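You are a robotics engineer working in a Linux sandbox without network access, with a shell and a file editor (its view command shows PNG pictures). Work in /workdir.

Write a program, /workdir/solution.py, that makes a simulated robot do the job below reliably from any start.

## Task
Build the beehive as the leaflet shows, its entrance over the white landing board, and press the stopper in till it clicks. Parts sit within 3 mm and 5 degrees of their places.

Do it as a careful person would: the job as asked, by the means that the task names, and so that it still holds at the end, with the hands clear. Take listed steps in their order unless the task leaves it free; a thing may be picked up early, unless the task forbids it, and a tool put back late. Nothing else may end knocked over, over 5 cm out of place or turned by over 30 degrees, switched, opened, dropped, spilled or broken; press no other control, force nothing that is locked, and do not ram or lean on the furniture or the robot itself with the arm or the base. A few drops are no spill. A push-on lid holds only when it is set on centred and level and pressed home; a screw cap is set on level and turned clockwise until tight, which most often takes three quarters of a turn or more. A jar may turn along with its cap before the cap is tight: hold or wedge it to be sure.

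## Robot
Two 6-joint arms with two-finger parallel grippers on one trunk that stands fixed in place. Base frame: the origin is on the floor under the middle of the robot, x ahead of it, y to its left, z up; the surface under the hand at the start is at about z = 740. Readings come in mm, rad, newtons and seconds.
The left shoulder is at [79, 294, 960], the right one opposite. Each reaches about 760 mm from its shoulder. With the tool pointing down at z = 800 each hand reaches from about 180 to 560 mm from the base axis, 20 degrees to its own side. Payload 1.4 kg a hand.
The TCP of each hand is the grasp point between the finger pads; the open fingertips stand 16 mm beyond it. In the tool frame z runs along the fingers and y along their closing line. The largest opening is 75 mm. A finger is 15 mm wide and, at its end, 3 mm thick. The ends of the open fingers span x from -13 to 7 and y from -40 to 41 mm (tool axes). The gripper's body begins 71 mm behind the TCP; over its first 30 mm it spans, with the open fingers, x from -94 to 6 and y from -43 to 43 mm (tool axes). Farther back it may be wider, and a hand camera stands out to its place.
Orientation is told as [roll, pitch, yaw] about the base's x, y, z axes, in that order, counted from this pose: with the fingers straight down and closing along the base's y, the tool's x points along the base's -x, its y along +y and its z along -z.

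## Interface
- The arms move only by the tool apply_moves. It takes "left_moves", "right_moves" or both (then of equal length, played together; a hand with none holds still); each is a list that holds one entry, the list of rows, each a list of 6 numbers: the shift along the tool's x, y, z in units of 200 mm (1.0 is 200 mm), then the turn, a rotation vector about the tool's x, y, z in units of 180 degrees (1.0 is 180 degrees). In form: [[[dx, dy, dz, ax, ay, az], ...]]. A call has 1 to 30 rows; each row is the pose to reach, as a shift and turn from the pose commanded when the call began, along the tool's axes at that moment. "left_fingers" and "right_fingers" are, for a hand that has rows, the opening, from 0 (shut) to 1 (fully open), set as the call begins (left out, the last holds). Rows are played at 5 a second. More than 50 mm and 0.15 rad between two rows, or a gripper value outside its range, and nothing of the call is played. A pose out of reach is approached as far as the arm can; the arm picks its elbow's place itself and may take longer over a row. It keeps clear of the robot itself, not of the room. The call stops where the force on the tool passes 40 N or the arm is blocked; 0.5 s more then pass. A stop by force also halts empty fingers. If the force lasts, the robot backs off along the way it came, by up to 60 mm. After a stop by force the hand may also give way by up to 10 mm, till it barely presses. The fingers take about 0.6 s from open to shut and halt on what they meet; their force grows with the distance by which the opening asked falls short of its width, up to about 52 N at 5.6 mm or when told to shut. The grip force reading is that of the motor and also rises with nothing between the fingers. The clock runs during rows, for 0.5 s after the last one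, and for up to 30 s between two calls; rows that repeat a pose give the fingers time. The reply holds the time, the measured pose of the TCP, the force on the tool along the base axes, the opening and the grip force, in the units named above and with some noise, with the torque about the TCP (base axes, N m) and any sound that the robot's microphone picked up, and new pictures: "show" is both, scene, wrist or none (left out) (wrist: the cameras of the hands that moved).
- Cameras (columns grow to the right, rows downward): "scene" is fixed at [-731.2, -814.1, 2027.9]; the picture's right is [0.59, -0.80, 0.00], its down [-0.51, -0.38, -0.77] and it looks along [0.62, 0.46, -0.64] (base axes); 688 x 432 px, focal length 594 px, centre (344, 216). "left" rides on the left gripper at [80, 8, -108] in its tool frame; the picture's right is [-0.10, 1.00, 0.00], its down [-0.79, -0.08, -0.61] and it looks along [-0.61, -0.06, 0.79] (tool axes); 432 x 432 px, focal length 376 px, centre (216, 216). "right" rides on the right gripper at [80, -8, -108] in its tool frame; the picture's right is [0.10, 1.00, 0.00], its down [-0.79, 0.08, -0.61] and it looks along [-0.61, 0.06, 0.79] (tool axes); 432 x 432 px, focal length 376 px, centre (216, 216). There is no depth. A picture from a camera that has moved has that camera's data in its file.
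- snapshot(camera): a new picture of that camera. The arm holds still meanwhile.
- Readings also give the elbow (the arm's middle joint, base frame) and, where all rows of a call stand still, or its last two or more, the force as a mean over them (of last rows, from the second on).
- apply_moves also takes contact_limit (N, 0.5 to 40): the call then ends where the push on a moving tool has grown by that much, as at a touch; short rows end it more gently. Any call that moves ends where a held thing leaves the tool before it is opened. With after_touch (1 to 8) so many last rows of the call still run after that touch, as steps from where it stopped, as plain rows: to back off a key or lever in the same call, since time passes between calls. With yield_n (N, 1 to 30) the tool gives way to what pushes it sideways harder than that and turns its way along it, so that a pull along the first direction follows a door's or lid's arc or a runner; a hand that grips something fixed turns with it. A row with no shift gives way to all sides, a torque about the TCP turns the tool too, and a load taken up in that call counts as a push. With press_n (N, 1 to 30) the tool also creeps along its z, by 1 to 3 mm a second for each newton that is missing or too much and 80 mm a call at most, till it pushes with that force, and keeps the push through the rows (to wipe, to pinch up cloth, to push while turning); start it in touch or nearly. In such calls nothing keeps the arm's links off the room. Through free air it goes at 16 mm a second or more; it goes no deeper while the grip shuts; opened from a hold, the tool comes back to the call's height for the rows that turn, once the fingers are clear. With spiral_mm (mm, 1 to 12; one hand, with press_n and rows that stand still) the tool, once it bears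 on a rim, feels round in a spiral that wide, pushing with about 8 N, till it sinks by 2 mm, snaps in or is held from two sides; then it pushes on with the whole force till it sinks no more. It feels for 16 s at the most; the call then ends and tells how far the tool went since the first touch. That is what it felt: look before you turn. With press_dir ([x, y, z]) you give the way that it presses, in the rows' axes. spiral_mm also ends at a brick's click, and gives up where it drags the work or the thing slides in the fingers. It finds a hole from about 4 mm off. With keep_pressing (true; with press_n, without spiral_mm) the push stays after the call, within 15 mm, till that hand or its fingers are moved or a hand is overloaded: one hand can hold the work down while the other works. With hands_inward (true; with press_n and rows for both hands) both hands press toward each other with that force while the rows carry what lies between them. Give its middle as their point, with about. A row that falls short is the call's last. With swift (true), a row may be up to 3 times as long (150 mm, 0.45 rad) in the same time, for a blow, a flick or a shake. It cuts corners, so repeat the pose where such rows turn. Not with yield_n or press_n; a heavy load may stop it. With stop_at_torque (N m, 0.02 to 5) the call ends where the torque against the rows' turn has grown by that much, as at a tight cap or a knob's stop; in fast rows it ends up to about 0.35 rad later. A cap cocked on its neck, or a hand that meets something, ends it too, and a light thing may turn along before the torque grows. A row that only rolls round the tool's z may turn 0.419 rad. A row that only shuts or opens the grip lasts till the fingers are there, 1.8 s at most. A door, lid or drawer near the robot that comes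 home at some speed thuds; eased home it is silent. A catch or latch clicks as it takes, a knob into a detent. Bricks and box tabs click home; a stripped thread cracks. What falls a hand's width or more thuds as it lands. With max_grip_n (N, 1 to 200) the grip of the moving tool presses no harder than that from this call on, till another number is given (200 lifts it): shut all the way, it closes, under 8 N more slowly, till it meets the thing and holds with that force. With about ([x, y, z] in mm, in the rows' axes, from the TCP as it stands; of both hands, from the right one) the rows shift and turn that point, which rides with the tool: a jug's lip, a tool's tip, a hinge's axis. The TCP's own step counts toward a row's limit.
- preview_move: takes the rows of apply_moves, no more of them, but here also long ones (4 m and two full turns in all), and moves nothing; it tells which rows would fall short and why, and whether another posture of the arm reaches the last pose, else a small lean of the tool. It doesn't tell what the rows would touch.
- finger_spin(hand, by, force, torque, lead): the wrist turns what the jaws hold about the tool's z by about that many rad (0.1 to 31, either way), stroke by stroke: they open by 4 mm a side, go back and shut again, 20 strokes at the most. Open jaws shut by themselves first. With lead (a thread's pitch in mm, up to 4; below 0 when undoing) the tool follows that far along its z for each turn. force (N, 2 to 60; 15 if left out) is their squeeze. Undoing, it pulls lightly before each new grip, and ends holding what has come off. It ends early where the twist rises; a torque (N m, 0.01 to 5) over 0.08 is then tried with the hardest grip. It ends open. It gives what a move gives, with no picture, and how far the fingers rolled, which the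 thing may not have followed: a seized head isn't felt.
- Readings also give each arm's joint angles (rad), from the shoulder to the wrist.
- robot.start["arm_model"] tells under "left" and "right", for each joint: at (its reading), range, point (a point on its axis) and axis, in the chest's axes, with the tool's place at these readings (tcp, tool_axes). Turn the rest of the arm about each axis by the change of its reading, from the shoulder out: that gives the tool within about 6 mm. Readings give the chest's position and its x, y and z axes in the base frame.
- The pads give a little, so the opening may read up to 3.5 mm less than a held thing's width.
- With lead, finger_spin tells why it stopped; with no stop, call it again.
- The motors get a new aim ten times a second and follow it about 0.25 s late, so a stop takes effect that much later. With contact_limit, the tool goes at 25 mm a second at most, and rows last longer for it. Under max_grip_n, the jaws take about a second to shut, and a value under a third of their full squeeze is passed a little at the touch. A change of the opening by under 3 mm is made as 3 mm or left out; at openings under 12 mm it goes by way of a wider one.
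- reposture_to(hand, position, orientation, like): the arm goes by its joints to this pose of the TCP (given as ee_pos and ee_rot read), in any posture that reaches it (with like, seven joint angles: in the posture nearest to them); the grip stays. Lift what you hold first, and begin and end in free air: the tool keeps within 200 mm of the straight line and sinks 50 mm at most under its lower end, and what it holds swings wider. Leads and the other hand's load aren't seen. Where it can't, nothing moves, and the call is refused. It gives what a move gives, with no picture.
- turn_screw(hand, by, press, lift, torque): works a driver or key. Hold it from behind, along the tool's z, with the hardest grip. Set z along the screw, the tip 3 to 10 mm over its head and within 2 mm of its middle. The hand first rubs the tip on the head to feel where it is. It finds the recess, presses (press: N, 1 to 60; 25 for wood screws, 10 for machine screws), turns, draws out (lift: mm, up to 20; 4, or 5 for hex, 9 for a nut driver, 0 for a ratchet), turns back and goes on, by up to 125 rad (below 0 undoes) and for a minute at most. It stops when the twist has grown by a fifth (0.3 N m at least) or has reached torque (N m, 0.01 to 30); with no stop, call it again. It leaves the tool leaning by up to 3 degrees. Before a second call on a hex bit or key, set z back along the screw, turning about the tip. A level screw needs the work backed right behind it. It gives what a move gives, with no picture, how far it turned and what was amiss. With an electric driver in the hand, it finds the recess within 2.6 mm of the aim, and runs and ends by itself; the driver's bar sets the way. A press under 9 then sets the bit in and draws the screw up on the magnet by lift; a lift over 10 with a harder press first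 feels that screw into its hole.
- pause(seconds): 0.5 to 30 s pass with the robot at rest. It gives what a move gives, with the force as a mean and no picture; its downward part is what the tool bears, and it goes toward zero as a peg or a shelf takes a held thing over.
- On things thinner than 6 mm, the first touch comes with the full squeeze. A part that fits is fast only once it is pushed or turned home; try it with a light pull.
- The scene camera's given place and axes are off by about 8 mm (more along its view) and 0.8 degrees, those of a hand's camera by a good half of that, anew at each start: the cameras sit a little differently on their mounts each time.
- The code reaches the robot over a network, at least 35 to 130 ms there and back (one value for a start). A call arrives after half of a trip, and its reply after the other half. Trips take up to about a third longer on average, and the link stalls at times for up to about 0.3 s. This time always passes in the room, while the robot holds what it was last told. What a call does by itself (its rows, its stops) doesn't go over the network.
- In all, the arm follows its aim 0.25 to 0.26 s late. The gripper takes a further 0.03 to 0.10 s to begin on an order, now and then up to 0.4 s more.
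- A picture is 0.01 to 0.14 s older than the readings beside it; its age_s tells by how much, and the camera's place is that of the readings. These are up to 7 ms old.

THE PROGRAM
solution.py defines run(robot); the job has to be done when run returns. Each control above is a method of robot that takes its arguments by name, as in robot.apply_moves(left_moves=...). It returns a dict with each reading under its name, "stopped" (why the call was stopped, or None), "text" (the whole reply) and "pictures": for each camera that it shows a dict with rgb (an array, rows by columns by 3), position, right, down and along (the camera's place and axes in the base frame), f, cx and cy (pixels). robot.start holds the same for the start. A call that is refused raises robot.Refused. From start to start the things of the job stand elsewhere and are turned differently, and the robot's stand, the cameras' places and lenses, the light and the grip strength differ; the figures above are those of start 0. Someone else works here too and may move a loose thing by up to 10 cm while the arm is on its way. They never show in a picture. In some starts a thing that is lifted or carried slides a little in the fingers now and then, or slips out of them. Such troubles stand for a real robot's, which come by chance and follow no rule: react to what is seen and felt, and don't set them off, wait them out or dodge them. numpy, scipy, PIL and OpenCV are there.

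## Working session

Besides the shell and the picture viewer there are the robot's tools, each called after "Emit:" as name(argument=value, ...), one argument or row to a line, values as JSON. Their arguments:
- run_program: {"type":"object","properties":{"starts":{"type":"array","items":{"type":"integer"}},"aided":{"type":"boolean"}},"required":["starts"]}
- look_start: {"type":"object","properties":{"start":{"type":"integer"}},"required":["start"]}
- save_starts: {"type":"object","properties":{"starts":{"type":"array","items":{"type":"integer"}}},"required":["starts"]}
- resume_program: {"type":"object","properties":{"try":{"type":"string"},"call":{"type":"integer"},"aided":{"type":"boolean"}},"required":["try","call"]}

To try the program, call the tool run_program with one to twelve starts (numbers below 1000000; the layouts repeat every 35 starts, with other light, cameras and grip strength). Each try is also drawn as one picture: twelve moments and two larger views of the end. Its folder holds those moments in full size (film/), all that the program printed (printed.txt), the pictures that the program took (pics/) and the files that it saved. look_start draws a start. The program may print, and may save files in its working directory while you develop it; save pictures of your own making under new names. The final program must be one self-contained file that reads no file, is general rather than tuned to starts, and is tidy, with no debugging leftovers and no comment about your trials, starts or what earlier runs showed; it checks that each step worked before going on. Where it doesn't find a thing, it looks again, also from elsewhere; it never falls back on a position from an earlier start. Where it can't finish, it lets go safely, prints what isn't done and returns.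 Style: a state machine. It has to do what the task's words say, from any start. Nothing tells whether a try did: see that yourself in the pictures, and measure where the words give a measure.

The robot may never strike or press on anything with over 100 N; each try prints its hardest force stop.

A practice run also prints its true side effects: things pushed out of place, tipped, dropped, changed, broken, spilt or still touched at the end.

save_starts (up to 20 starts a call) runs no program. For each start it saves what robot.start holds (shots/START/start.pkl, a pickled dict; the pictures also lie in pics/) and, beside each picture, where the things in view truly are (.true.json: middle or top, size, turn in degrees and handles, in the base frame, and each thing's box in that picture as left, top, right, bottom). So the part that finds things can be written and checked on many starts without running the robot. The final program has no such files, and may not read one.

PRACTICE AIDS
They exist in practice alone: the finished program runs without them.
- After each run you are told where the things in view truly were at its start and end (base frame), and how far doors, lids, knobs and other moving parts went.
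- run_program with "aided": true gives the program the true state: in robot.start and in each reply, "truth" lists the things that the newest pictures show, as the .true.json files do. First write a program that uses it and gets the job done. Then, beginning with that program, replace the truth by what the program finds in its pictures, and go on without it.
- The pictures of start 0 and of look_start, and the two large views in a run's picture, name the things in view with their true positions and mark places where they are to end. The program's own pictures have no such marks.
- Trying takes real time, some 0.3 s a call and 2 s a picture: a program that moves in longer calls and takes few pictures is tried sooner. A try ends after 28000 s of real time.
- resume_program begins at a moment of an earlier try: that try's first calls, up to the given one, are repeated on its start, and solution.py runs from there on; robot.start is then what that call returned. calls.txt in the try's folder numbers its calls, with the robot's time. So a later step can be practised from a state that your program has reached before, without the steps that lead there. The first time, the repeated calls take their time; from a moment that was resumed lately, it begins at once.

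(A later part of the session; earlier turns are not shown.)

```bash
cd /workdir; cat dev/src/b_models.py; cat dev/t_plan.py; cat dev/env.py
```

```text
# ---------------------------------------------------------------- shapes

AXES = np.eye(3)


class Shape:
    """The solids of a thing and points along its edges, in its own frame."""

    def __init__(self):
        self.boxes, self.rods, self.hulls, self.trim = np.zeros((0, 2, 3)), [], [], []
        self.points, self.tangents, self.edges = np.zeros((0, 3)), np.zeros((0, 3)), np.zeros(0, int)

    def edge(self, points, tangents):
        self.edges = np.r_[self.edges, np.full(len(points), len(self.points))]
        self.tangents = np.vstack([self.tangents, np.broadcast_to(tangents, points.shape)])
        self.points = np.vstack([self.points, points])
        return self

    def wires(self, low, high):
        for a, b in itertools.combinations(cuboid(low, high), 2):
            if np.count_nonzero(b - a) == 1:
                count = int(1.9 * norm(b - a) ** 0.5) - 2
                self.edge(np.linspace(a, b, max(count, 1) + 2)[1:-1], unit(b - a))
        return self

    def ring(self, centre, radius, axis=Z):
        angle = np.linspace(0, 2 * np.pi, 4 * int(3 + radius / 3), endpoint=False)[:, None]
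        u, v = AXES[(axis + 1) % 3], AXES[(axis + 2) % 3]
        points = centre + radius * (np.cos(angle) * u + np.sin(angle) * v)
        for arc in np.split(np.c_[points, np.cos(angle) * v - np.sin(angle) * u], 4):
            self.edge(arc[:, :3], arc[:, 3:])
        return self

    def solid(self, low, high, painted=True):
        self.boxes = np.vstack([self.boxes, [[low, high]]])
        (self.hulls if painted else self.trim).append(cuboid(low, high))
        return self

    def box(self, low, high, painted=True):
        return self.solid(low, high, painted).wires(low, high)

    def rod(self, foot, radius, length, axis=Z, painted=True):
        foot = np.array(foot, float)
        self.rods.append((foot, radius, length, axis))
        rim = Shape().ring(foot, radius, axis).points
        (self.hulls if painted else self.trim).append(np.vstack([rim, rim + length * AXES[axis]]))
        return self

    def bounds(self):
        return np.array([self.points.min(0), self.points.max(0)])

    def middle(self, pose=np.eye(4)):
        return carry(pose, self.bounds()).mean(0)

    def radius(self):
        return norm(self.points, axis=1).max()

    def solids(self):
        return self.hulls + self.trim

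    def outline(self, eye):
        """Edge points, their directions and edge numbers, with the flanks of round solids."""
        points, tangents, edges = [self.points], [self.tangents], [self.edges]
        for foot, radius, length, axis in self.rods:
            toward = (eye - foot) * (1 - AXES[axis])
            cosine = min(radius / (norm(toward) + 1e-9), 1)
            along = np.linspace(0, length, int(length / 4) + 4)[1:-1, None] * AXES[axis]
            for side in (-1, 1):
                out = cosine * unit(toward) + side * np.sqrt(1 - cosine ** 2) * np.cross(AXES[axis], unit(toward))
                edges.append(np.full(len(along), sum(map(len, points))))
                points.append(foot + radius * out + along)
                tangents.append(np.tile(AXES[axis], (len(along), 1)))
        return np.vstack(points), np.vstack(tangents), np.concatenate(edges)

    def hides(self, eye, points, inset):
        """Which points the solids, shrunk by an inset, hide from the eye."""
        rays = points - eye + 1e-7
        near, far = ((self.boxes[:, k, None] + sign * inset - eye) / rays for k, sign in ((0, 1), (1, -1)))
        spans = list(zip(np.minimum(near, far).max(2), np.maximum(near, far).min(2)))
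        for foot, radius, length, axis in self.rods:
            start, flat = (eye - foot) * (1 - AXES[axis]), rays * (1 - AXES[axis])
            a, b = (flat ** 2).sum(1), flat @ start
            root = np.sqrt(np.maximum(b * b - a * (start @ start - (radius - inset) ** 2), 0))
            ends = (foot[axis] + np.array([[inset], [length - inset]]) - eye[axis]) / rays[:, axis]
            spans.append((np.maximum((-b - root) / a, ends.min(0)), np.minimum((root - b) / a, ends.max(0))))
        return np.any([(enter < leave) & (enter < 1) & (leave > 0) for enter, leave in spans], axis=0)

    def distance(self, points):
        """From points to the nearest solid; below zero inside one."""
        gaps = [np.maximum(low - points, points - high) for low, high in self.boxes]
        for foot, radius, length, axis in self.rods:
            along = (points - foot)[:, axis]
            gaps.append(np.c_[norm((points - foot) * (1 - AXES[axis]), axis=1) - radius,
                              np.maximum(-along, along - length)])
        return np.min([norm(np.maximum(gap, 0), axis=1) + np.minimum(gap.max(1), 0) for gap in gaps], axis=0)


def pegged(shape, height):
    for corner in (-60, 60):
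        shape.rod((corner, corner, height), 4, 8, painted=False)
    return shape


def hive_box(height):
    outer, inner, foot, top = 69.85, 50.15, 0.3, height - 0.35
    shape = Shape()
    for half in (outer, inner):
        shape.wires((-half, -half, foot), (half, half, top))
    for near, far in ((-outer, -inner), (inner, outer)):
        shape.solid((near, -outer, foot), (far, outer, top)).solid((-outer, near, foot), (outer, far, top))
    return pegged(shape, top)


def peg_spots(height):
    return [np.array([(c, c, height + 3), (c * 0.7, c, height), (c, c * 0.7, height)]) for c in (-60, 60)]


def hole_spots(y):
    return [np.array([(0, y, 25), (-14, y, 33), (14, y, 33)])]


# ---------------------------------------------------------------- the kit

@dataclass(eq=False)
class Kind:
    """A kind of thing. Its frame has z up from its underside and the hive's front toward -y."""
    name: str
    colour: str
    shape: Shape
    turns: int = 1          # equal positions in one turn about z; 0 if it is round
    spots: tuple = ()       # marks that tell its quarter turns apart: a point and two beside it
    holds: tuple = ()       # where to take it: the fingertips' place, their bearing, its width, a penalty
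    depth: float = 0.0      # how far it travels into its seat
    entry: tuple = (0, 0, -1)
    mass: float = 0.01      # kg
    back: tuple = None      # where a fingertip can push it home
    core: tuple = None      # the middle of a part that topples easily
    rests: tuple = (0,)     # the turns about x, in degrees, in which it can lie
    leans: tuple = ()       # turns from which it falls into one of these

    def stance(self, degrees, axis=0.0):
        """Its pose on the level of the origin, with its middle over it, when tipped about a level axis."""
        pose = turn(Z, axis) @ turn(X, rad(degrees)) @ turn(Z, -axis) @ shift(-self.shape.middle())
        return lift(self.shape.points[:, Z].min() - carry(pose, self.shape.points)[:, Z].min()) @ pose


def both_ways(place, bearing, width, penalty=0.0):
    return [(place, bearing, width, penalty), (place, bearing + np.pi, width, penalty)]


FLOOR = Kind("hive floor", "dark",
             pegged(Shape().box((-83.8, -83.8, 0.3), (83.8, 83.8, 27.7)), 27.7)
             .box((-30.1, -114.3, 16), (30.1, -83.8, 25.8), False),
             spots=peg_spots(28) + [np.array([(0, -102, 25), (-55, -108, 25), (55, -108, 25)])])
NEST = Kind("yellow nest box", "yellow",
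            hive_box(50).box((-50.15, -49.9, 34.2), (-43.2, 49.9, 41.2), False)
            .box((43.2, -49.9, 34.2), (50.15, 49.9, 41.2), False)
            .ring((0, -69.85, 24.5), 7.5, Y).ring((0, -50.15, 24.5), 7.5, Y),
            spots=peg_spots(50) + hole_spots(-70) + hole_spots(-50), depth=9, mass=0.29,
            holds=both_ways((0, 60, 24), 0, 20) + both_ways((0, -60, 24), 0, 20, 0.3))
BROOD = Kind("green brood box", "green", hive_box(50), turns=2, spots=peg_spots(50), depth=9, mass=0.29,
             holds=both_ways((0, 60, 24), 0, 20) + both_ways((60, 0, 24), np.pi / 2, 20))
HONEY = Kind("blue honey box", "blue",
             hive_box(36).box((-50.15, -37.9, 0.4), (50.15, 37.9, 5.3), False)
             .rod((-24, 0, 5.3), 18.8, 6.5, painted=False).ring((-24, 0, 11.8), 18.8).ring((-24, 0, 11.8), 14.85)
             .rod((24, 0, 5.3), 18.8, 6.5, painted=False).ring((24, 0, 11.8), 18.8).ring((24, 0, 11.8), 14.85),
             turns=2, spots=peg_spots(36), depth=9, mass=0.23,
             holds=both_ways((0, 60, 10), 0, 20) + both_ways((60, 0, 15), np.pi / 2, 20, 0.3))
ROOF = Kind("red hive roof", "red",
            Shape().box((-75.8, -75.8, 0.4), (75.8, 75.8, 17.9)).ring((0, 0, 17.8), 8.3)
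            .box((-54.85, -59.5, 17.9), (-37.5, 59.5, 35.5)).box((37.5, -59.5, 17.9), (54.85, 59.5, 35.5)),
            turns=2, depth=9, mass=0.27,
            holds=both_ways((46, 0, 20), np.pi / 2, 18))
DIVIDER = Kind("brood divider", "pale",
               Shape().box((-48.7, -48.7, 0.3), (48.7, 48.7, 6)).box((-6.75, -31.4, 6), (6.75, 31.4, 23.7))
               .ring((-26, 0, 6), 13.9).ring((26, 0, 6), 13.9),
               turns=2, depth=8, mass=0.04,
               holds=[((0, 0, 8.5), np.pi / 2, 14, 0), ((0, 0, 8.5), 0, 63, 2.5)])
SPOUT = Kind("entrance spout", "brown",
             Shape().box((-12.8, -19.7, 0.4), (12.8, -0.3, 25.5)).ring((0, -19.7, 13), 4, Y)
             .rod((0, -0.3, 13), 6.9, 17.9, Y).ring((0, 17.6, 13), 6.8, Y),
             depth=18, entry=(0, 1, 0), back=(0, -20, 17), core=(0, -10, 13), rests=(0, 90), leans=(12, 25),
             holds=(both_ways((0, -11, 5), np.pi / 2, 26) + [((0, -20, 10), np.pi / 2, 26, 0.4)]
                    + both_ways((0, -1, 4), 0, 38, 1.5)))
CUP = Kind("feeder cup", "orange",
           Shape().rod((0, 0, 0.3), 13.95, 26.4).ring((0, 0, 0.3), 13.9).ring((0, 0, 26.7), 14).ring((0, 0, 26.7), 11),
           turns=0, depth=6.5, core=(0, 0, 13.5), rests=(0, 90, 180), leans=(12, 25, 105, 120),
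           holds=[((0, 0, 9.5), 0, 28, 0)])
STOPPER = Kind("vent stopper", "pale",
               Shape().rod((0, 0, 11.1), 13, 14.8).rod((0, 0, 0.1), 7.6, 11)
               .ring((0, 0, 25.9), 12.9).ring((0, 0, 11.1), 12.9).ring((0, 0, 0.1), 6.8),
               turns=0, depth=11, back=(0, 0, 26), core=(0, 0, 18.5), rests=(0, 60, 90, 180),
               leans=(8, 15, 105, 120),
               holds=[((0, 0, 13.5), 0, 26, 0)])
HOLDER = Kind("stopper holder", "dark", Shape().box((-24, -24, 0), (24, 24, 16)).ring((0, 0, 16), 9.2), turns=4)
JAR = Kind("honey jar", "orange",
           Shape().rod((0, 0, 4), 29.5, 86).ring((0, 0, 4), 28).ring((0, 0, 80), 30).ring((0, 0, 90), 30), turns=0)
LEAFLET = Kind("leaflet", "white", Shape().box((-210, 0, 0), (210, 20, 297)))
LEAFLET_LEAN = rad(27)

# The leaflet's order: each part, the part that takes it, and its seat in that part's frame.
ASSEMBLY = ((NEST, FLOOR, (0, 0, 28)), (SPOUT, NEST, (0, -70, 11.7)), (DIVIDER, NEST, (0, 0, 41.5)),
            (BROOD, NEST, (0, 0, 50)), (HONEY, BROOD, (0, 0, 50)), (CUP, HONEY, (-24, 0, 5.4)),
            (CUP, HONEY, (24, 0, 5.4)), (ROOF, HONEY, (0, 0, 36)), (STOPPER, ROOF, (0, 0, 7)))

# The robot's own base plate, trunk and shoulders.
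TRUNK = (Shape().box((-50, -440, 770), (163, 440, 859)).box((-60, -60, 770), (60, 60, 1500))
         .rod((70, 300, 845), 56, 185).rod((70, -300, 845), 56, 185))

# Cuts through a finger: height along the tool, front, back, thickness.
FINGER = ((16, -5, 7, 2), (-10, -27, 7, 6.3), (-32, -50, 7, 15.5), (-52, -92, 7, 23), (-61, -94, 7, 23))
CAMERA_CORNERS = ((87, -96), (101, -114), (72, -137), (58, -119))
PAD = np.array([-1.0, 0.0, 8.0])
SHUT_TIP = np.array([1.0, 0.0, 16.0])
FINGERTIP = np.array([5.0, 2.2, 14.4])


def finger_solids(opening, side):
    cuts = [np.array([(x, side * (opening / 2 + y), z) for x in (front, back) for y in (0, thick)])
            for z, front, back, thick in FINGER]
    return [np.vstack(pair) for pair in zip(cuts, cuts[1:])]


def hand_solids(opening):
    """Convex pieces of the gripper in the tool frame: fingers, then carriers and rail."""
    half = max(opening / 2 + 23, 36)
    return (finger_solids(opening, -1) + finger_solids(opening, 1)
            + [cuboid((-94, -half, -71), (7, half, -61)), cuboid((-94, -43, -101), (7, 43, -71))])


# Balls round the gripper's motor, the camera and its stick: centre in the tool frame, radius.
HAND_BALLS = np.array([(-44, 0, -112, 36), (-44, 0, -145, 36), (80, 0, -116, 18), (45, 0, -128, 17), (10, 0, -130, 20)])


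def arm_spheres(frames):
    """Centres and radii of balls that cover an arm from its shoulder to the back of its hand."""
    places = [frame[..., None, :3, 3] for frame in frames]
    balls = [(places[1] + np.linspace(0, 1, 6)[:, None] * (places[2] - places[1]), 48),
             (carry(frames[2], np.linspace((55, 0, 60), LINKS[2], 5)), 42), (places[4], 42)]
    return (np.concatenate([centres for centres, _ in balls] + [carry(frames[6], HAND_BALLS[:, :3])], -2),
            np.concatenate([np.full(centres.shape[-2], radius) for centres, radius in balls] + [HAND_BALLS[:, 3]]))


def hand_points(opening):
    """Points over the gripper in the tool frame, with the room to keep round each."""
    cuts, points = np.array(FINGER[::-1], float), []
    for z in (16, 10, 3, -4, -12, -21, -32, -46, -61):
        front, back, thick = (np.interp(z, cuts[:, 0], cuts[:, k]) for k in (1, 2, 3))
        points += [(x, side * (opening / 2 + y), z, 1 + max(-z, 0) / 12)
                   for x in np.linspace(front, back, 2 + int((back - front) / 20))
                   for y in (0, thick) for side in (-1, 1)]
    half = max(opening / 2 + 23, 43)
    points += [(x, y, z, 7) for x in np.linspace(-94, 7, 5) for y in np.linspace(-half, half, 5) for z in (-71, -98)]
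    points += [(x, y, z, 4) for x, z in CAMERA_CORNERS for y in (-20, 0, 20)]
    return np.array(points)
from env import *
import env,time,io,contextlib
env.DEBUG=1
class R: pass
L=load('011_start1');r=R();r.start=L[0][2]
for s in map(int,sys.argv[1:]):
    sc=Scene(r);pl=Planner(sc);truth={}
    for f in glob.glob(f'/workdir/shots/{s}/pics/*.true.json'):
        j=json.load(open(f));j=j if isinstance(j,list) else j['things']
        for t in j:
            l=truth.setdefault(t['name'],[])
            if not any(norm(np.subtract(t['centre'],u['centre']))<3 for u in l): l.append(t)
    for th in sc.things:
        l=truth.get({'honey jar':'sealed honey jar'}.get(th.kind.name,th.kind.name))
        if not l: continue
        t=l.pop();th.known=True
        if th is sc.leaflet: th.local=shift(np.r_[t['centre'][:2],740])@turn(Z,rad(t['yaw']))@shift([0,-88,0])@turn(X,-LEAFLET_LEAN)
        else: th.local=shift(np.r_[t['centre'][:2],740])@turn(Z,rad(t['yaw']))@shift([0,{'hive floor':15}.get(t['name'],0),0])
    sc.footprints=np.vstack([carry(t.pose,t.shape.points) for t in sc.things if t.known and t is not sc.leaflet]); pre=[]
    for th in [t for t in sc.things if t.kind in LATE_HEIGHTS and t.known][::-1]:
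        lg=pl.clearing(th)
        if lg: th.local=lg.place; pre.append('clear %s>%d,%d'%(th.kind.name[-3:],*lg.place[:2,3]))
    seated=[sc.floor];out=[];t0=time.process_time()
    for kind,base,place in ASSEMBLY:
        base=next(t for t in seated if t.kind is base);ps=[t for t in sc.things if t.kind is kind and t.known and t not in seated]
        if not ps: continue
        p=ps[0];txt=kind.name.split()[-1 if 'box' not in kind.name else 0][:3]+':'
        for leg_i in range(4):
            f=io.StringIO()
            with contextlib.redirect_stdout(f): leg=pl.first_leg(p,base,shift(place),[])
            if leg is None:
                txt+='TOW';break
            cost=float(f.getvalue().split()[2]);ch=leg.choice
            txt+='%s%s%.0f'%(leg.arm.side[0].upper(),'*'*int(leg.width>30),np.degrees(TILTS[ch[1]%len(TILTS)]))+('(%.0f)'%cost if leg_i==0 and cost-3*(2-bool(leg.base))>3 else '');p.local=leg.goal();txt+='' if leg.base else '>%d,%d '%tuple(p.local[:2,3])
            if leg.base: break
        p.local=base.pose@shift(place);seated.append(p);out.append(txt)
    print(s,'edge %d'%sc.footprints[:,0].min(),' '.join(pre+out),'%.0fs'%(time.process_time()-t0))
import sys,glob,os;sys.path.insert(0,'/workdir/dev')
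for _f in sorted(glob.glob('/workdir/dev/src/*.py')): exec(compile(open(_f).read(),_f,'exec'))
from logs import *
import json
np.set_printoptions(precision=2,suppress=True,linewidth=170)
KINDS={k.name:k for k in(FLOOR,NEST,BROOD,HONEY,ROOF,DIVIDER,SPOUT,CUP,STOPPER,HOLDER,JAR)};KINDS['sealed honey jar']=JAR
def truepose(t):
    off={'hive floor':15,'entrance spout':0.5}.get(t['name'],0)
    return shift(np.r_[t['centre'][:2],t['foot_top_z'][0]])@turn(Z,rad(t['yaw']))@shift([0,off,0])
def draw(pic,items,z=2,mask=True):
    im=np.clip(pic.rgb,0,255).astype(np.uint8)
    if mask: im[pic.blocked]=im[pic.blocked]//2+np.uint8([60,0,60])
    im=cv2.resize(im,None,fx=z,fy=z,interpolation=cv2.INTER_CUBIC)
    for k,(sh,X_) in enumerate(items):
        for u in pic.outline(sh,X_,[o for j,o in enumerate(items) if j!=k])[1]: cv2.circle(im,tuple(((u+0.5)*z*16-8).round().astype(int)),int(8*z),(0,255,255),-1,cv2.LINE_AA,4)
    return im
import snap,functools
View.__setstate__ = lambda s, d: s.__dict__.update(d, blocked=np.unpackbits(d['blocked']).reshape(432, 432) > 0)
D6=np.array([1,1,1,57.3,57.3,57.3])
@functools.lru_cache(3)
def rundata(run): return load(run),pickle.load(open(f'/workdir/runs/{run}/snaps.pkl','rb'))
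def snapshot(run,kind,i):
    L,S=rundata(run);return snap.loads(S[kind,i],globals(),L)
```

```bash
cd /workdir; ls runs/045_start123 runs/045_start123/film; cat runs/045_start123/printed.txt; cat dev/src/f_scene.py
```

```text
runs/045_start123:
calls.txt
film
film.png
pics
printed.txt
solution.py

runs/045_start123/film:
00_0s.png
01_13s.png
02_26s.png
03_56s.png
04_69s.png
05_80s.png
06_106s.png
07_121s.png
08_136s.png
09_156s.png
10_175s.png
11_186s.png
96 s: the yellow nest box is in its place.
Not done: the entrance spout is not in its place.
Not done: the brood divider is not in its place.
Not done: the green brood box is not in its place.
Not done: the blue honey box is not in its place.
Not done: the feeder cup is not in its place.
Not done: the feeder cup is not in its place.
Not done: the red hive roof is not in its place.
Not done: the vent stopper is not in its place.

# ---------------------------------------------------------------- the scene

ON_TABLE = np.array([15, 15, 0.15, 0.001, 0.001, 0.15])
ANYHOW = np.array([15, 15, 12, 0.12, 0.12, 0.15])
FIT_FREEDOM = np.diag(np.square([1, 1, 1, 0.015, 0.015, 0.015]))
GOOD_FIT, SURPRISE = 0.5, 30.0
# How a part may slide between the pads: steps of the tool's frame there.
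SLIDE_SPREAD = np.array([3, 0.2, 4, 0.005, 0.12, 0.005])
SLIDES = np.array([(x, 0, z, 0, pitch, 0) for x in range(-8, 9) for z in range(-5, 13)
                   for pitch in rad(np.arange(-24, 25, 1.5))])
# How the spout may hang in its hole, nose down: so far out, and rolled. The poses are in the nest box's frame.
HANG_STEPS = np.array(list(itertools.product(np.arange(0, 15, 0.5), rad(np.arange(-21, 22, 3)))))
HANGS = np.array([shift([0, -70, 23.2]) @ turn(X, 1.08 / (SPOUT.depth - out)) @ turn(Y, roll)
                  @ shift([0, -0.8 - out, -13]) for out, roll in HANG_STEPS])
HANG_PLAY = np.array([0.5, 1.0, 0.3, 0.008, 0.04, 0.02])


def least_share(distance, vague):
    """How much of a thing's outline has to be in view to measure it."""
    return max(0.4 * vague, min((distance - 200) / 300, 0.6))


def peaks(ranks, places):
    """The numbers of the five best trials that lie a unit or more apart."""
    for _ in range(5):
        best = ranks.argmax()
        ranks = ranks * (norm(places - places[best], axis=1) >= 1)
        yield best


class Verdict(enum.Enum):
    """What a picture tells of a thing."""
    SEEN = enum.auto()
    HIDDEN = enum.auto()        # too little of it is in view
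    AMISS = enum.auto()         # the little that is in view doesn't fit
    GONE = enum.auto()


class Thing(Body):
    """A thing of the scene. It lies on the table, rides in a hand or sits in the hive."""

    def __init__(self, belief, kind):
        super().__init__(belief, None, np.eye(4), np.zeros(6))
        self.kind, self.shape = kind, kind.shape
        self.known = self.seated = self.fallen = False
        self.votes = np.zeros(4)

    def toppled(self):
        return self.kind.core is not None and lean(self.pose) > 0.6

    def spins(self):
        """The turns about its way in that leave it looking the same. The spout is rolled only to right it."""
        if self.kind.entry[Z]:
            return turn(Z, np.linspace(0, 2 * np.pi, self.kind.turns or 24, endpoint=False))
        core = shift(self.kind.core)
        return core @ turn(Y, np.arange(4 if self.toppled() else 1) * np.pi / 2) @ inv(core)

    def facing_known(self):
        """Whether its marks have told its quarter turns apart."""
        return not self.kind.spots or self.votes[0] - self.votes[1::self.kind.turns].max() > 1.2


class View(Picture):
    """The newest picture of an arm's camera, with the state of the arm at that moment."""

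    def __init__(self, arm):
        super().__init__(arm.reply["pictures"][arm.side])
        self.arm, self.camera = arm, arm.camera
        self.motors, self.sense, self.opening = arm.motors, arm.sense, arm.opening
        self.verdicts = {}

    def recall(self):
        self.arm.sense = self.sense
        self.arm.arrive(self.motors)

    def before(self, pose):
        return inv(self.camera.pose) @ pose

    def on_level(self, pixels, height):
        """Where the rays through pixels meet a level plane."""
        pose = self.camera.pose
        rays = self.rays(pixels) @ pose[:3, :3].T
        return pose[:3, 3] + rays * (height - pose[Z, 3]) / np.minimum(rays[..., Z:], -0.01)

    def agreement(self, shape, pose, paint, free):
        """How much more of its paint lies on a shape than round it."""
        cover = self.silhouette(shape.hulls, pose)
        inner, outer = cover * free, (cv2.dilate(cover, np.ones((15, 15))) - cv2.dilate(cover, np.ones((5, 5)))) * free
        return (paint * inner).sum() / (inner.sum() + 20) - (paint * outer).sum() / (outer.sum() + 20)


class Scene:
    """What is known of the things on the table, kept up to date from the hands' pictures."""

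    def __init__(self, robot):
        self.belief = Belief()
        self.arms = [Arm(robot, side, self.belief) for side in ("left", "right")]
        self.things = [Thing(self.belief, kind) for kind in (
            FLOOR, NEST, BROOD, HONEY, ROOF, LEAFLET, JAR, JAR, HOLDER, DIVIDER, SPOUT, CUP, CUP, STOPPER)]
        self.floor, self.large, self.leaflet, self.small = (
            self.things[0], self.things[:5], self.things[5], self.things[6:])
        self.floor.seated = True
        self.table_tint = {}
        self.footprints = np.zeros((0, 3))

    def known(self):
        return [thing for thing in self.things if thing.known or thing.parent is not WORLD]

    def hive(self):
        return [thing for thing in self.things if thing.seated]

    def top(self):
        """The uppermost large part of the hive so far."""
        return [thing for thing in self.large if thing.seated][-1]

    def inland(self, places):
        """How far places lie within the part of the table on which things were found standing."""
        return np.minimum(places - self.footprints.min(0), self.footprints.max(0) - places)[:, :2].min(1)

    def other(self, arm):
        return self.arms[arm is self.arms[0]]

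    def calibrate(self, arm, views):
        """Learn the table's colour in an arm's camera, and where the fingertips lie before it."""
        self.table_tint[arm] = np.median([view.tint[:150] for view in views], axis=(0, 1, 2))
        for sides in ((-1, 1), (0,)):
            alike = [view for view in views if (view.opening > 30) == (len(sides) == 2)]
            half = np.mean([view.opening for view in alike]) / 2 + FINGERTIP[Y]
            tips = np.array([(FINGERTIP[X], side * half, FINGERTIP[Z]) for side in sides])
            pixels, pose = find_fingertips(alike, len(sides)), inv(arm.camera.local)
            miss = (pixels - alike[0].project(carry(pose, tips))).ravel()
            slope = alike[0].slopes(pose, np.repeat(tips, 2, axis=0), np.tile(np.eye(2), (len(sides), 1)))
            doubt = slope @ self.belief.doubt(arm.camera, arm) @ slope.T + 4 * np.eye(len(miss))
            if miss @ np.linalg.solve(doubt, miss) < SURPRISE:
                self.belief.absorb(arm.camera, arm, pose, slope.T @ slope / 2, slope.T @ miss / 2)

    def observe(self, arm, wanted=()):
        """Study the picture that an arm has just taken, and search it for the wanted things."""
        view = View(arm)
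        self.mask_hands(view)
        things = [thing for thing in self.things if thing is not self.leaflet and (thing.known or thing in wanted)]
        self.study(view, things)
        return view

    def mask_hands(self, view):
        other = self.other(view.arm)
        view.block(hand_solids(view.opening), inv(view.camera.local), 4)
        centres, radii = arm_spheres(other.frames)
        view.block([centre + cuboid([-radius] * 3, [radius] * 3) for centre, radius in zip(centres, radii)],
                   view.before(np.eye(4)), 2)
        view.block(hand_solids(other.opening), view.before(other.pose), 6)

    def occluders(self, view, thing, but=()):
        poses = [(other.shape, view.before(other.pose)) for other in self.known() if other not in (thing, *but)]
        return ([(shape, pose) for shape, pose in poses if norm(pose[:2, 3]) < pose[Z, 3] + 2 * shape.radius()]
                + [(TRUNK, view.before(np.eye(4)))])

    def uncovered(self, view, thing, but=()):
        """The pixels that no hand and no other known thing covers."""
        cover = np.float32(view.blocked)
        for shape, pose in self.occluders(view, thing, but):
            cover += view.silhouette(shape.solids(), pose)
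        return cv2.dilate(cover, np.ones((3, 3))) == 0

    def study(self, view, things, strictness=0.0):
        """Update things from a view, and note in the view what it tells of each."""
        DEBUG > 1 and print('view', view.arm.side, view.arm.pose[:3, 3].round())
        def telling_first(thing):
            minor = thing in self.small and thing.parent is not view.arm
            return not thing.known, minor, norm(view.before(thing.pose)[:3, 3])

        for thing in sorted(things, key=telling_first):
            if view.verdicts.get(thing) is Verdict.SEEN:
                continue
            verdict = self.track(view, thing) if thing in self.known() else Verdict.GONE
            missing = verdict is Verdict.GONE or verdict is not Verdict.SEEN and not thing.known
            if missing and (thing is self.top() or thing.parent is WORLD and not thing.seated):
                thing.known = False
                verdict = Verdict.SEEN if self.discover(view, thing, strictness) else Verdict.GONE
            if verdict is Verdict.SEEN:
                thing.known = True
                self.tell_facing(view, thing)
            view.verdicts[thing] = verdict

    def track(self, view, thing):
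        """Measure a thing near its expected pose."""
        shape, pose, others = thing.shape, view.before(thing.pose), self.occluders(view, thing)
        points = view.outline(shape, pose, others)[0]
        if len(points) < 14:
            return Verdict.HIDDEN
        if thing.parent is view.arm:
            return self.track_in_hand(view, thing, others)
        doubt = self.belief.doubt(view.camera, thing)
        slope = view.slopes(pose, np.repeat(points, 2, axis=0), np.tile(np.eye(2), (len(points), 1)))
        blur = np.sqrt(((slope @ doubt) * slope).sum(1).mean())
        share = len(points) / len(view.outline(shape, pose)[0])
        distance = carry(pose, points)[:, Z].mean()
        vague = blur * distance / view.focal > 3
        if share < least_share(distance, vague):
            return Verdict.HIDDEN
        if thing.kind is SPOUT and isinstance(thing.parent, Thing) and not thing.seated:
            return self.track_in_hole(view, thing, others)
        sighting = Sighting(pose)
        if blur < 6 or not vague:
            sighting = view.fit(shape, pose, 4 * doubt + FIT_FREEDOM, others, 2 + 2 * blur)
        if sighting.quality < GOOD_FIT + 0.15:
            paint = view.paint(thing.kind.colour, self.table_tint[view.arm])
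            offset, _ = view.match(shape, pose, int(min(20 + 3 * blur, 120)), paint)
            moved = doubt + np.diag(np.square(ON_TABLE * [1, 1, 1, 1, 1, 0])) / 9 * (not vague)
            start = view.shifted(pose, points.mean(0), moved, offset)
            second = view.fit(shape, start, 4 * doubt + 9 * FIT_FREEDOM, others)
            if (second.quality > sighting.quality + 0.08 and second.count > 0.6 * len(points)
                    and view.agreement(shape, second.pose, paint, self.uncovered(view, thing)) > 0.2):
                sighting = second
        DEBUG > 1 and print('   track', thing.kind.name, 'blur %.1f share %.2f q %.2f n %d' % (blur, share, sighting.quality, sighting.count), round(self.surprise(view, thing, sighting)) if sighting.count else '')
        if sighting.quality < GOOD_FIT:
            return Verdict.GONE if share > 0.45 and sighting.quality < 0.4 else Verdict.AMISS
        if self.surprise(view, thing, sighting) > SURPRISE:
            if share < 0.2 or sighting.quality < GOOD_FIT + 0.15:
                return Verdict.AMISS
            if norm(carry(sighting.pose, points) - carry(pose, points), axis=1).mean() > 3:
                self.unsettle(thing)
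        self.believe(view, thing, sighting)
        return Verdict.SEEN

    def track_in_hand(self, view, thing, others):
        """Measure a held part, which may have slid between the pads."""
        shape, pose, pads = thing.shape, view.before(thing.pose), view.arm.pose @ shift(PAD)
        self.belief.loosen(thing, SLIDE_SPREAD / 12, pads)
        doubt = 4 * self.belief.doubt(view.camera, thing) + FIT_FREEDOM
        sighting = view.fit(shape, pose, doubt, others, 3)
        slide = adjoint(inv(thing.pose) @ pads) * SLIDE_SPREAD
        trials = view.before(pads) @ shift(SLIDES[:, :3]) @ turn(Y, SLIDES[:, 4]) @ inv(pads) @ thing.pose
        sizes, needed = SLIDES / SLIDE_SPREAD, sighting.quality + 0.05
        for best in peaks(view.rank(shape, pose, trials) * (1 - 0.01 * (sizes ** 2).sum(1)), sizes / 0.6):
            other = view.fit(shape, trials[best], doubt + slide @ slide.T, others, 2)
            if other.quality > needed and other.count > 0.6 * sighting.count:
                sighting, needed = other, other.quality
        DEBUG > 1 and print('   held', thing.kind.name, 'q %.2f n %d' % (sighting.quality, sighting.count), round(self.surprise(view, thing, sighting)) if sighting.count else '', as_step(inv(view.before(pads)) @ sighting.pose @ inv(thing.pose) @ pads) * D6)
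        if sighting.quality < GOOD_FIT:
            return Verdict.AMISS
        if self.surprise(view, thing, sighting) > 12:
            self.belief.loosen(thing, SLIDE_SPREAD, pads)
        self.believe(view, thing, sighting)
        return Verdict.SEEN

    def track_in_hole(self, view, thing, others):
        """Measure the spout, which may have slid and rolled in its hole."""
        self.belief.restart(thing, thing.local, HANG_PLAY, thing.parent)
        doubt, trials = self.belief.doubt(view.camera, thing), view.before(thing.parent.pose) @ HANGS
        ranks = view.rank(thing.shape, view.before(thing.pose), trials)
        finds = [(view.fit(thing.shape, trials[k], doubt + FIT_FREEDOM / 9, others, 2), HANGS[k])
                 for k in peaks(ranks, HANG_STEPS / (2, 0.15))]
        DEBUG > 1 and print('   hangs', [(HANG_STEPS[k] * (1, 57.3), round(f.quality, 2), f.count) for k, (f, _) in zip(peaks(view.rank(thing.shape, view.before(thing.pose), trials), HANG_STEPS / (2, 0.15)), finds)])
        sighting, hang = max(finds, key=lambda find: find[0].quality)
        if sighting.quality < GOOD_FIT + 0.1:
            return Verdict.GONE
        thing.local = hang
        self.believe(view, thing, sighting)
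        return Verdict.SEEN

    def believe(self, view, thing, sighting):
        """Take in a sighting, the less the more it surprises."""
        trust = min(1, 12 / (self.surprise(view, thing, sighting) + 1))
        self.belief.absorb(view.camera, thing, sighting.pose, trust * sighting.info, trust * sighting.pull)

    def surprise(self, view, thing, sighting):
        """The squared distance, in standard deviations, between a sighting and what was expected."""
        prior = inv(self.belief.doubt(view.camera, thing) + 0.01 * FIT_FREEDOM)
        gap = as_step(inv(view.before(thing.pose)) @ sighting.pose)
        step = np.linalg.solve(prior + sighting.info, sighting.info @ gap + sighting.pull)
        return step @ prior @ step + (step - gap) @ sighting.info @ (step - gap)

    def unsettle(self, thing):
        """Allow for a thing having moved since it was last seen."""
        if thing.parent is WORLD:
            self.belief.loosen(thing, [8, 8, 0, 0, 0, 0.1])
        else:
            self.belief.loosen(thing, [2, 2, 2, 0.04, 0.04, 0.04])
        if isinstance(thing.parent, Thing):
            self.unsettle(self.floor)

    def take(self, arm, thing, grip):
        """The fingers have shut on a thing: it rides with them, drawn flat between their pads."""
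        self.belief.rehang(thing, arm)
        self.belief.loosen(thing, [1.0, 3.0, 1.0, 0.04, 0.02, 0.04], arm.pose @ shift(PAD))
        closing, pad = grip[:3, Y], grip[:3, 3]
        level = np.cross(closing, AXES[Z])
        slopes = np.array([np.r_[closing, np.cross(pad, closing)] / 0.6, np.r_[0, 0, 0, level] / 0.015,
                           np.r_[0, 0, 0, AXES[Z]] / 0.01 * bool(thing.kind.turns)])
        self.belief.absorb(arm, thing, inv(grip), slopes.T @ slopes, np.zeros(6))
        arm.load = thing

    def discover(self, view, thing, strictness):
        """Look for a thing anywhere in a view, beginning with the patches of its colour."""
        root = self.floor if thing.seated else thing
        memory, finds = (root.local, self.belief.cov.copy()), []
        free = self.uncovered(view, thing, self.hive() if thing.seated or thing.fallen else ())
        paint = view.paint(thing.kind.colour, self.table_tint[view.arm]) * free
        _, _, stats, centres = cv2.connectedComponentsWithStats(np.uint8(cv2.GaussianBlur(paint, (0, 0), 2.5) > 0.3))
        patches = np.argsort(-stats[1:, cv2.CC_STAT_AREA])[:10] + 1
        for (stances, spread), patch in itertools.product(self.ways_to_lie(thing), patches):
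            self.lay_down(view, thing, centres[patch], stances[0], spread * [1, 1, 1, 1, 1, 0])
            area = view.silhouette(thing.shape.hulls, view.before(thing.pose)).sum() + 1
            if not (in_work_area(thing.pose[:3, 3]) and 0.2 < stats[patch, cv2.CC_STAT_AREA] / area < 2.2):
                continue
            trials = self.likely_poses(view, thing, stances, paint, int(0.5 * area ** 0.5) + 4)
            closer = view.project(thing.shape.middle(trials[0][0]))
            if norm(closer - centres[patch]) > 10:
                self.lay_down(view, thing, closer, stances[0], spread * [1, 1, 1, 1, 1, 0])
                trials = trials[:2] + self.likely_poses(view, thing, stances, paint, int(0.2 * area ** 0.5) + 4)
            for pose, stance in trials:
                merit, sighting = self.verify(view, thing, pose, stance, spread, paint, free, strictness)
                if merit:
                    finds.append((merit - 0.1 * (spread is ANYHOW), sighting, stance, spread))
        if not finds:
            root.local, self.belief.cov = memory
            return False
        _, sighting, stance, spread = max(finds, key=lambda find: find[0])
        self.lay_like(view, thing, sighting.pose, stance, spread)
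        self.belief.absorb(view.camera, thing, sighting.pose, sighting.info, sighting.pull)
        if thing is root:
            thing.votes = np.zeros(4)
        if not thing.fallen:
            self.footprints = np.vstack([self.footprints, carry(thing.pose, thing.shape.points)])
        return True

    def ways_to_lie(self, thing):
        """Groups of poses about the vertical through the origin in which a thing may lie, each with its doubt."""
        kind = thing.kind

        def turned(level, stances, count):
            return np.array([lift(level) @ turn(Z, rad(10 * step)) @ stance
                             for stance in stances for step in range(count)])

        upright = turned(TABLE, [kind.stance(0)], 36 // kind.turns if kind.turns else 1)
        if thing.seated and thing is not self.floor:
            return [(turned(thing.pose[Z, 3], [turn(Z, heading(thing.pose) - rad(40))], 9), ON_TABLE)]
        if not thing.fallen:
            return [(upright, ON_TABLE)]
        lowest = carry(thing.pose, thing.shape.points)[:, Z].min()
        levels = [(TABLE, ON_TABLE)] + [(lowest, ANYHOW)] * int(lowest > TABLE + 8)
        if kind.core is None:
            leaning = [kind.stance(0)] + [kind.stance(16, axis) for axis in rad(np.arange(0, 360, 45))]
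            return [(upright, ON_TABLE)] + [(turned(level, leaning, len(upright)), ANYHOW) for level, _ in levels]
        return [(turned(level, [kind.stance(rest)], 36 if kind.turns or rest % 180 else 1), spread)
                for level, spread in levels for rest in kind.rests]

    def lay_down(self, view, thing, pixel, stance, spread):
        """Start a thing afresh in a stance, with its middle at a pixel; the hive goes with a seated one."""
        middle = thing.shape.middle(stance)
        pose, root = shift(view.on_level(pixel, middle[Z]) - middle) @ stance, self.floor if thing.seated else thing
        self.belief.restart(root, pose @ inv(thing.pose) @ root.pose, spread)

    def lay_like(self, view, thing, seen, stance, spread):
        """Start a thing afresh in a stance, placed and turned like a pose before the camera."""
        self.lay_down(view, thing, view.project(thing.shape.middle(seen)),
                      turn(Z, heading(view.camera.pose @ seen @ inv(stance))) @ stance, spread)

    def likely_poses(self, view, thing, stances, paint, reach):
        """The few stances and distances in which a thing that lies in the first stance matches the picture best."""
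        middle, trials = thing.shape.middle(), []
        pose, doubt = view.before(thing.pose), self.belief.doubt(view.camera, thing)
        step = 2 * (thing.pose[Z, :3] @ doubt[:3, :3] @ thing.pose[Z, :3]) ** 0.5
        for deeper in (-step, 0, step) if step * reach > pose[Z, 3] else (0,):
            placed = view.shifted(pose, middle, doubt, [0, 0, deeper])
            trials += [(*view.match(thing.shape, placed @ inv(stances[0]) @ stance, reach, paint), placed, stance)
                       for stance in stances]
        return [(view.shifted(placed, middle, doubt, offset) @ inv(stances[0]) @ stance, stance)
                for offset, _, placed, stance in sorted(trials, key=lambda trial: -trial[1])[:4 + len(trials) // 100]]

    def verify(self, view, thing, pose, stance, spread, paint, free, strictness):
        """Fit a thing from a likely pose. Gives the merit of that find, 0 if it isn't the thing, and the fit."""
        shape = thing.shape
        self.lay_like(view, thing, pose, stance, spread)
        doubt, others = self.belief.doubt(view.camera, thing), self.occluders(view, thing)
        widest = 2.5 + view.silhouette(shape.hulls, pose).sum() ** 0.5 / 30
        sighting = view.fit(shape, pose, doubt, others, widest)
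        for widest, needless in ((widest, 0.7), (widest, 0.6), (4, 1)):
            if 0.3 < sighting.quality < needless:
                sighting = view.fit(shape, sighting.pose, doubt, others, widest)
        share = sighting.count / (len(view.outline(shape, sighting.pose)[0]) + 1)
        agreement = view.agreement(shape, sighting.pose, paint, free)
        self.lay_like(view, thing, sighting.pose, stance, spread)
        DEBUG > 1 and print('     try', thing.kind.name, thing.pose[:3, 3].round(), 'lean %.0f' % np.degrees(lean(thing.pose)), 'q %.2f n %d share %.2f agree %.2f' % (sighting.quality, sighting.count, share, agreement), round(self.surprise(view, thing, sighting)) if sighting.count else '')
        found = (sighting.quality > 0.58 + strictness and share > 0.5 + strictness and agreement > 0.25
                 and self.surprise(view, thing, sighting) < SURPRISE)
        return found * (sighting.quality + 0.3 * agreement + 0.4 * np.log(sighting.count + 1)), sighting

    def tell_facing(self, view, thing):
        """Weigh the quarter turns of a loose square thing by the marks in view."""
        if not thing.kind.spots or thing.parent is not WORLD or thing.seated and thing is not self.top():
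            return
        others = self.occluders(view, thing)
        for quarter in range(4):
            pose = view.before(thing.pose @ turn(Z, quarter * np.pi / 2))
            for spot in thing.kind.spots:
                hidden = thing.shape.hides(inv(pose)[:3, 3], spot[1:], 0.5).any()
                if not hidden and view.shows(carry(pose, spot), others).all():
                    thing.votes[quarter] += view.stands_out(spot, pose)
        DEBUG > 1 and print('   votes', thing.kind.name, thing.votes)
        quarter = int(thing.votes.argmax())
        self.belief.reframe(thing, turn(Z, quarter * np.pi / 2))
        thing.votes = np.roll(thing.votes, -quarter)

    def find_leaflet(self, views):
        """Find the line where the white sheet stands on the table, and then where it ends against the bare table."""
        rims, signs = [], []
        for view in views:
            view.recall()
            free, table = self.uncovered(view, self.leaflet), self.table_tint[view.arm]
            white = np.uint8(view.paint(LEAFLET.colour, table) * free > 0.5)
            white = cv2.morphologyEx(white, cv2.MORPH_OPEN, np.ones((3, 3)))
            rims += [view.on_level(rim[:, 0], TABLE)[:, :2]
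                     for rim in cv2.findContours(white, cv2.RETR_EXTERNAL, cv2.CHAIN_APPROX_NONE)[0]
                     if cv2.contourArea(cv2.convexHull(rim)) > 4000]
            bare = free & (norm((view.tint - table)[..., :2], axis=-1) < 0.12)
            signs.append((view, view.before(np.eye(4)), np.float32(white) - bare))
        points = np.vstack(rims + [np.zeros((0, 2))])
        points = points[in_work_area(points)]
        if not len(points):
            return
        lines = []
        for yaw in rad(np.arange(-135, -45, 0.5)):
            across, behind = (points @ turn(Z, yaw)[:2, :2]).T
            for front in np.sort(behind)[len(behind) * np.arange(3, 60, 6) // 100]:
                foot = across[abs(behind - front) < 5]
                ahead = (behind < front - 5) & (abs(across - np.median(foot)) < 250)
                lines.append((len(foot) - ahead.sum(), turn(Z, yaw) @ shift([np.median(foot), front, TABLE])))
        pose = max(lines, key=lambda line: line[0])[1] @ turn(X, -LEAFLET_LEAN)
        margin = np.array([[(x, 0, up) for x in range(-450, 451)] for up in range(6, 20, 3)])
        votes = sum(cv2.remap(sign, np.float32(view.project(carry(back @ pose, margin))), None, cv2.INTER_NEAREST)
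                    for view, back, sign in signs).mean(0)
        fits = np.convolve(votes, np.ones(int(np.ptp(LEAFLET.shape.points[:, X]))), "same")
        self.belief.restart(self.leaflet, pose @ shift([margin[0, fits > fits.max() - 5, X].mean(), 0, 0]), np.zeros(6))
        self.leaflet.known = True

    def digest_survey(self, views):
        """Work through the survey's pictures: large things first, as they show the arms' errors best."""
        for arm in self.arms:
            self.calibrate(arm, [view for view in views if view.arm is arm])
        for view in views:
            view.recall()
            self.mask_hands(view)
        for things, strictness in ((self.large, 0.15), (self.large, 0.0), (self.small, 0.15), (self.small, 0.0)):
            if things is self.small and not self.leaflet.known:
                self.find_leaflet(views)
            for view in views:
                view.recall()
                self.study(view, things, strictness)

DEBUG = False
```

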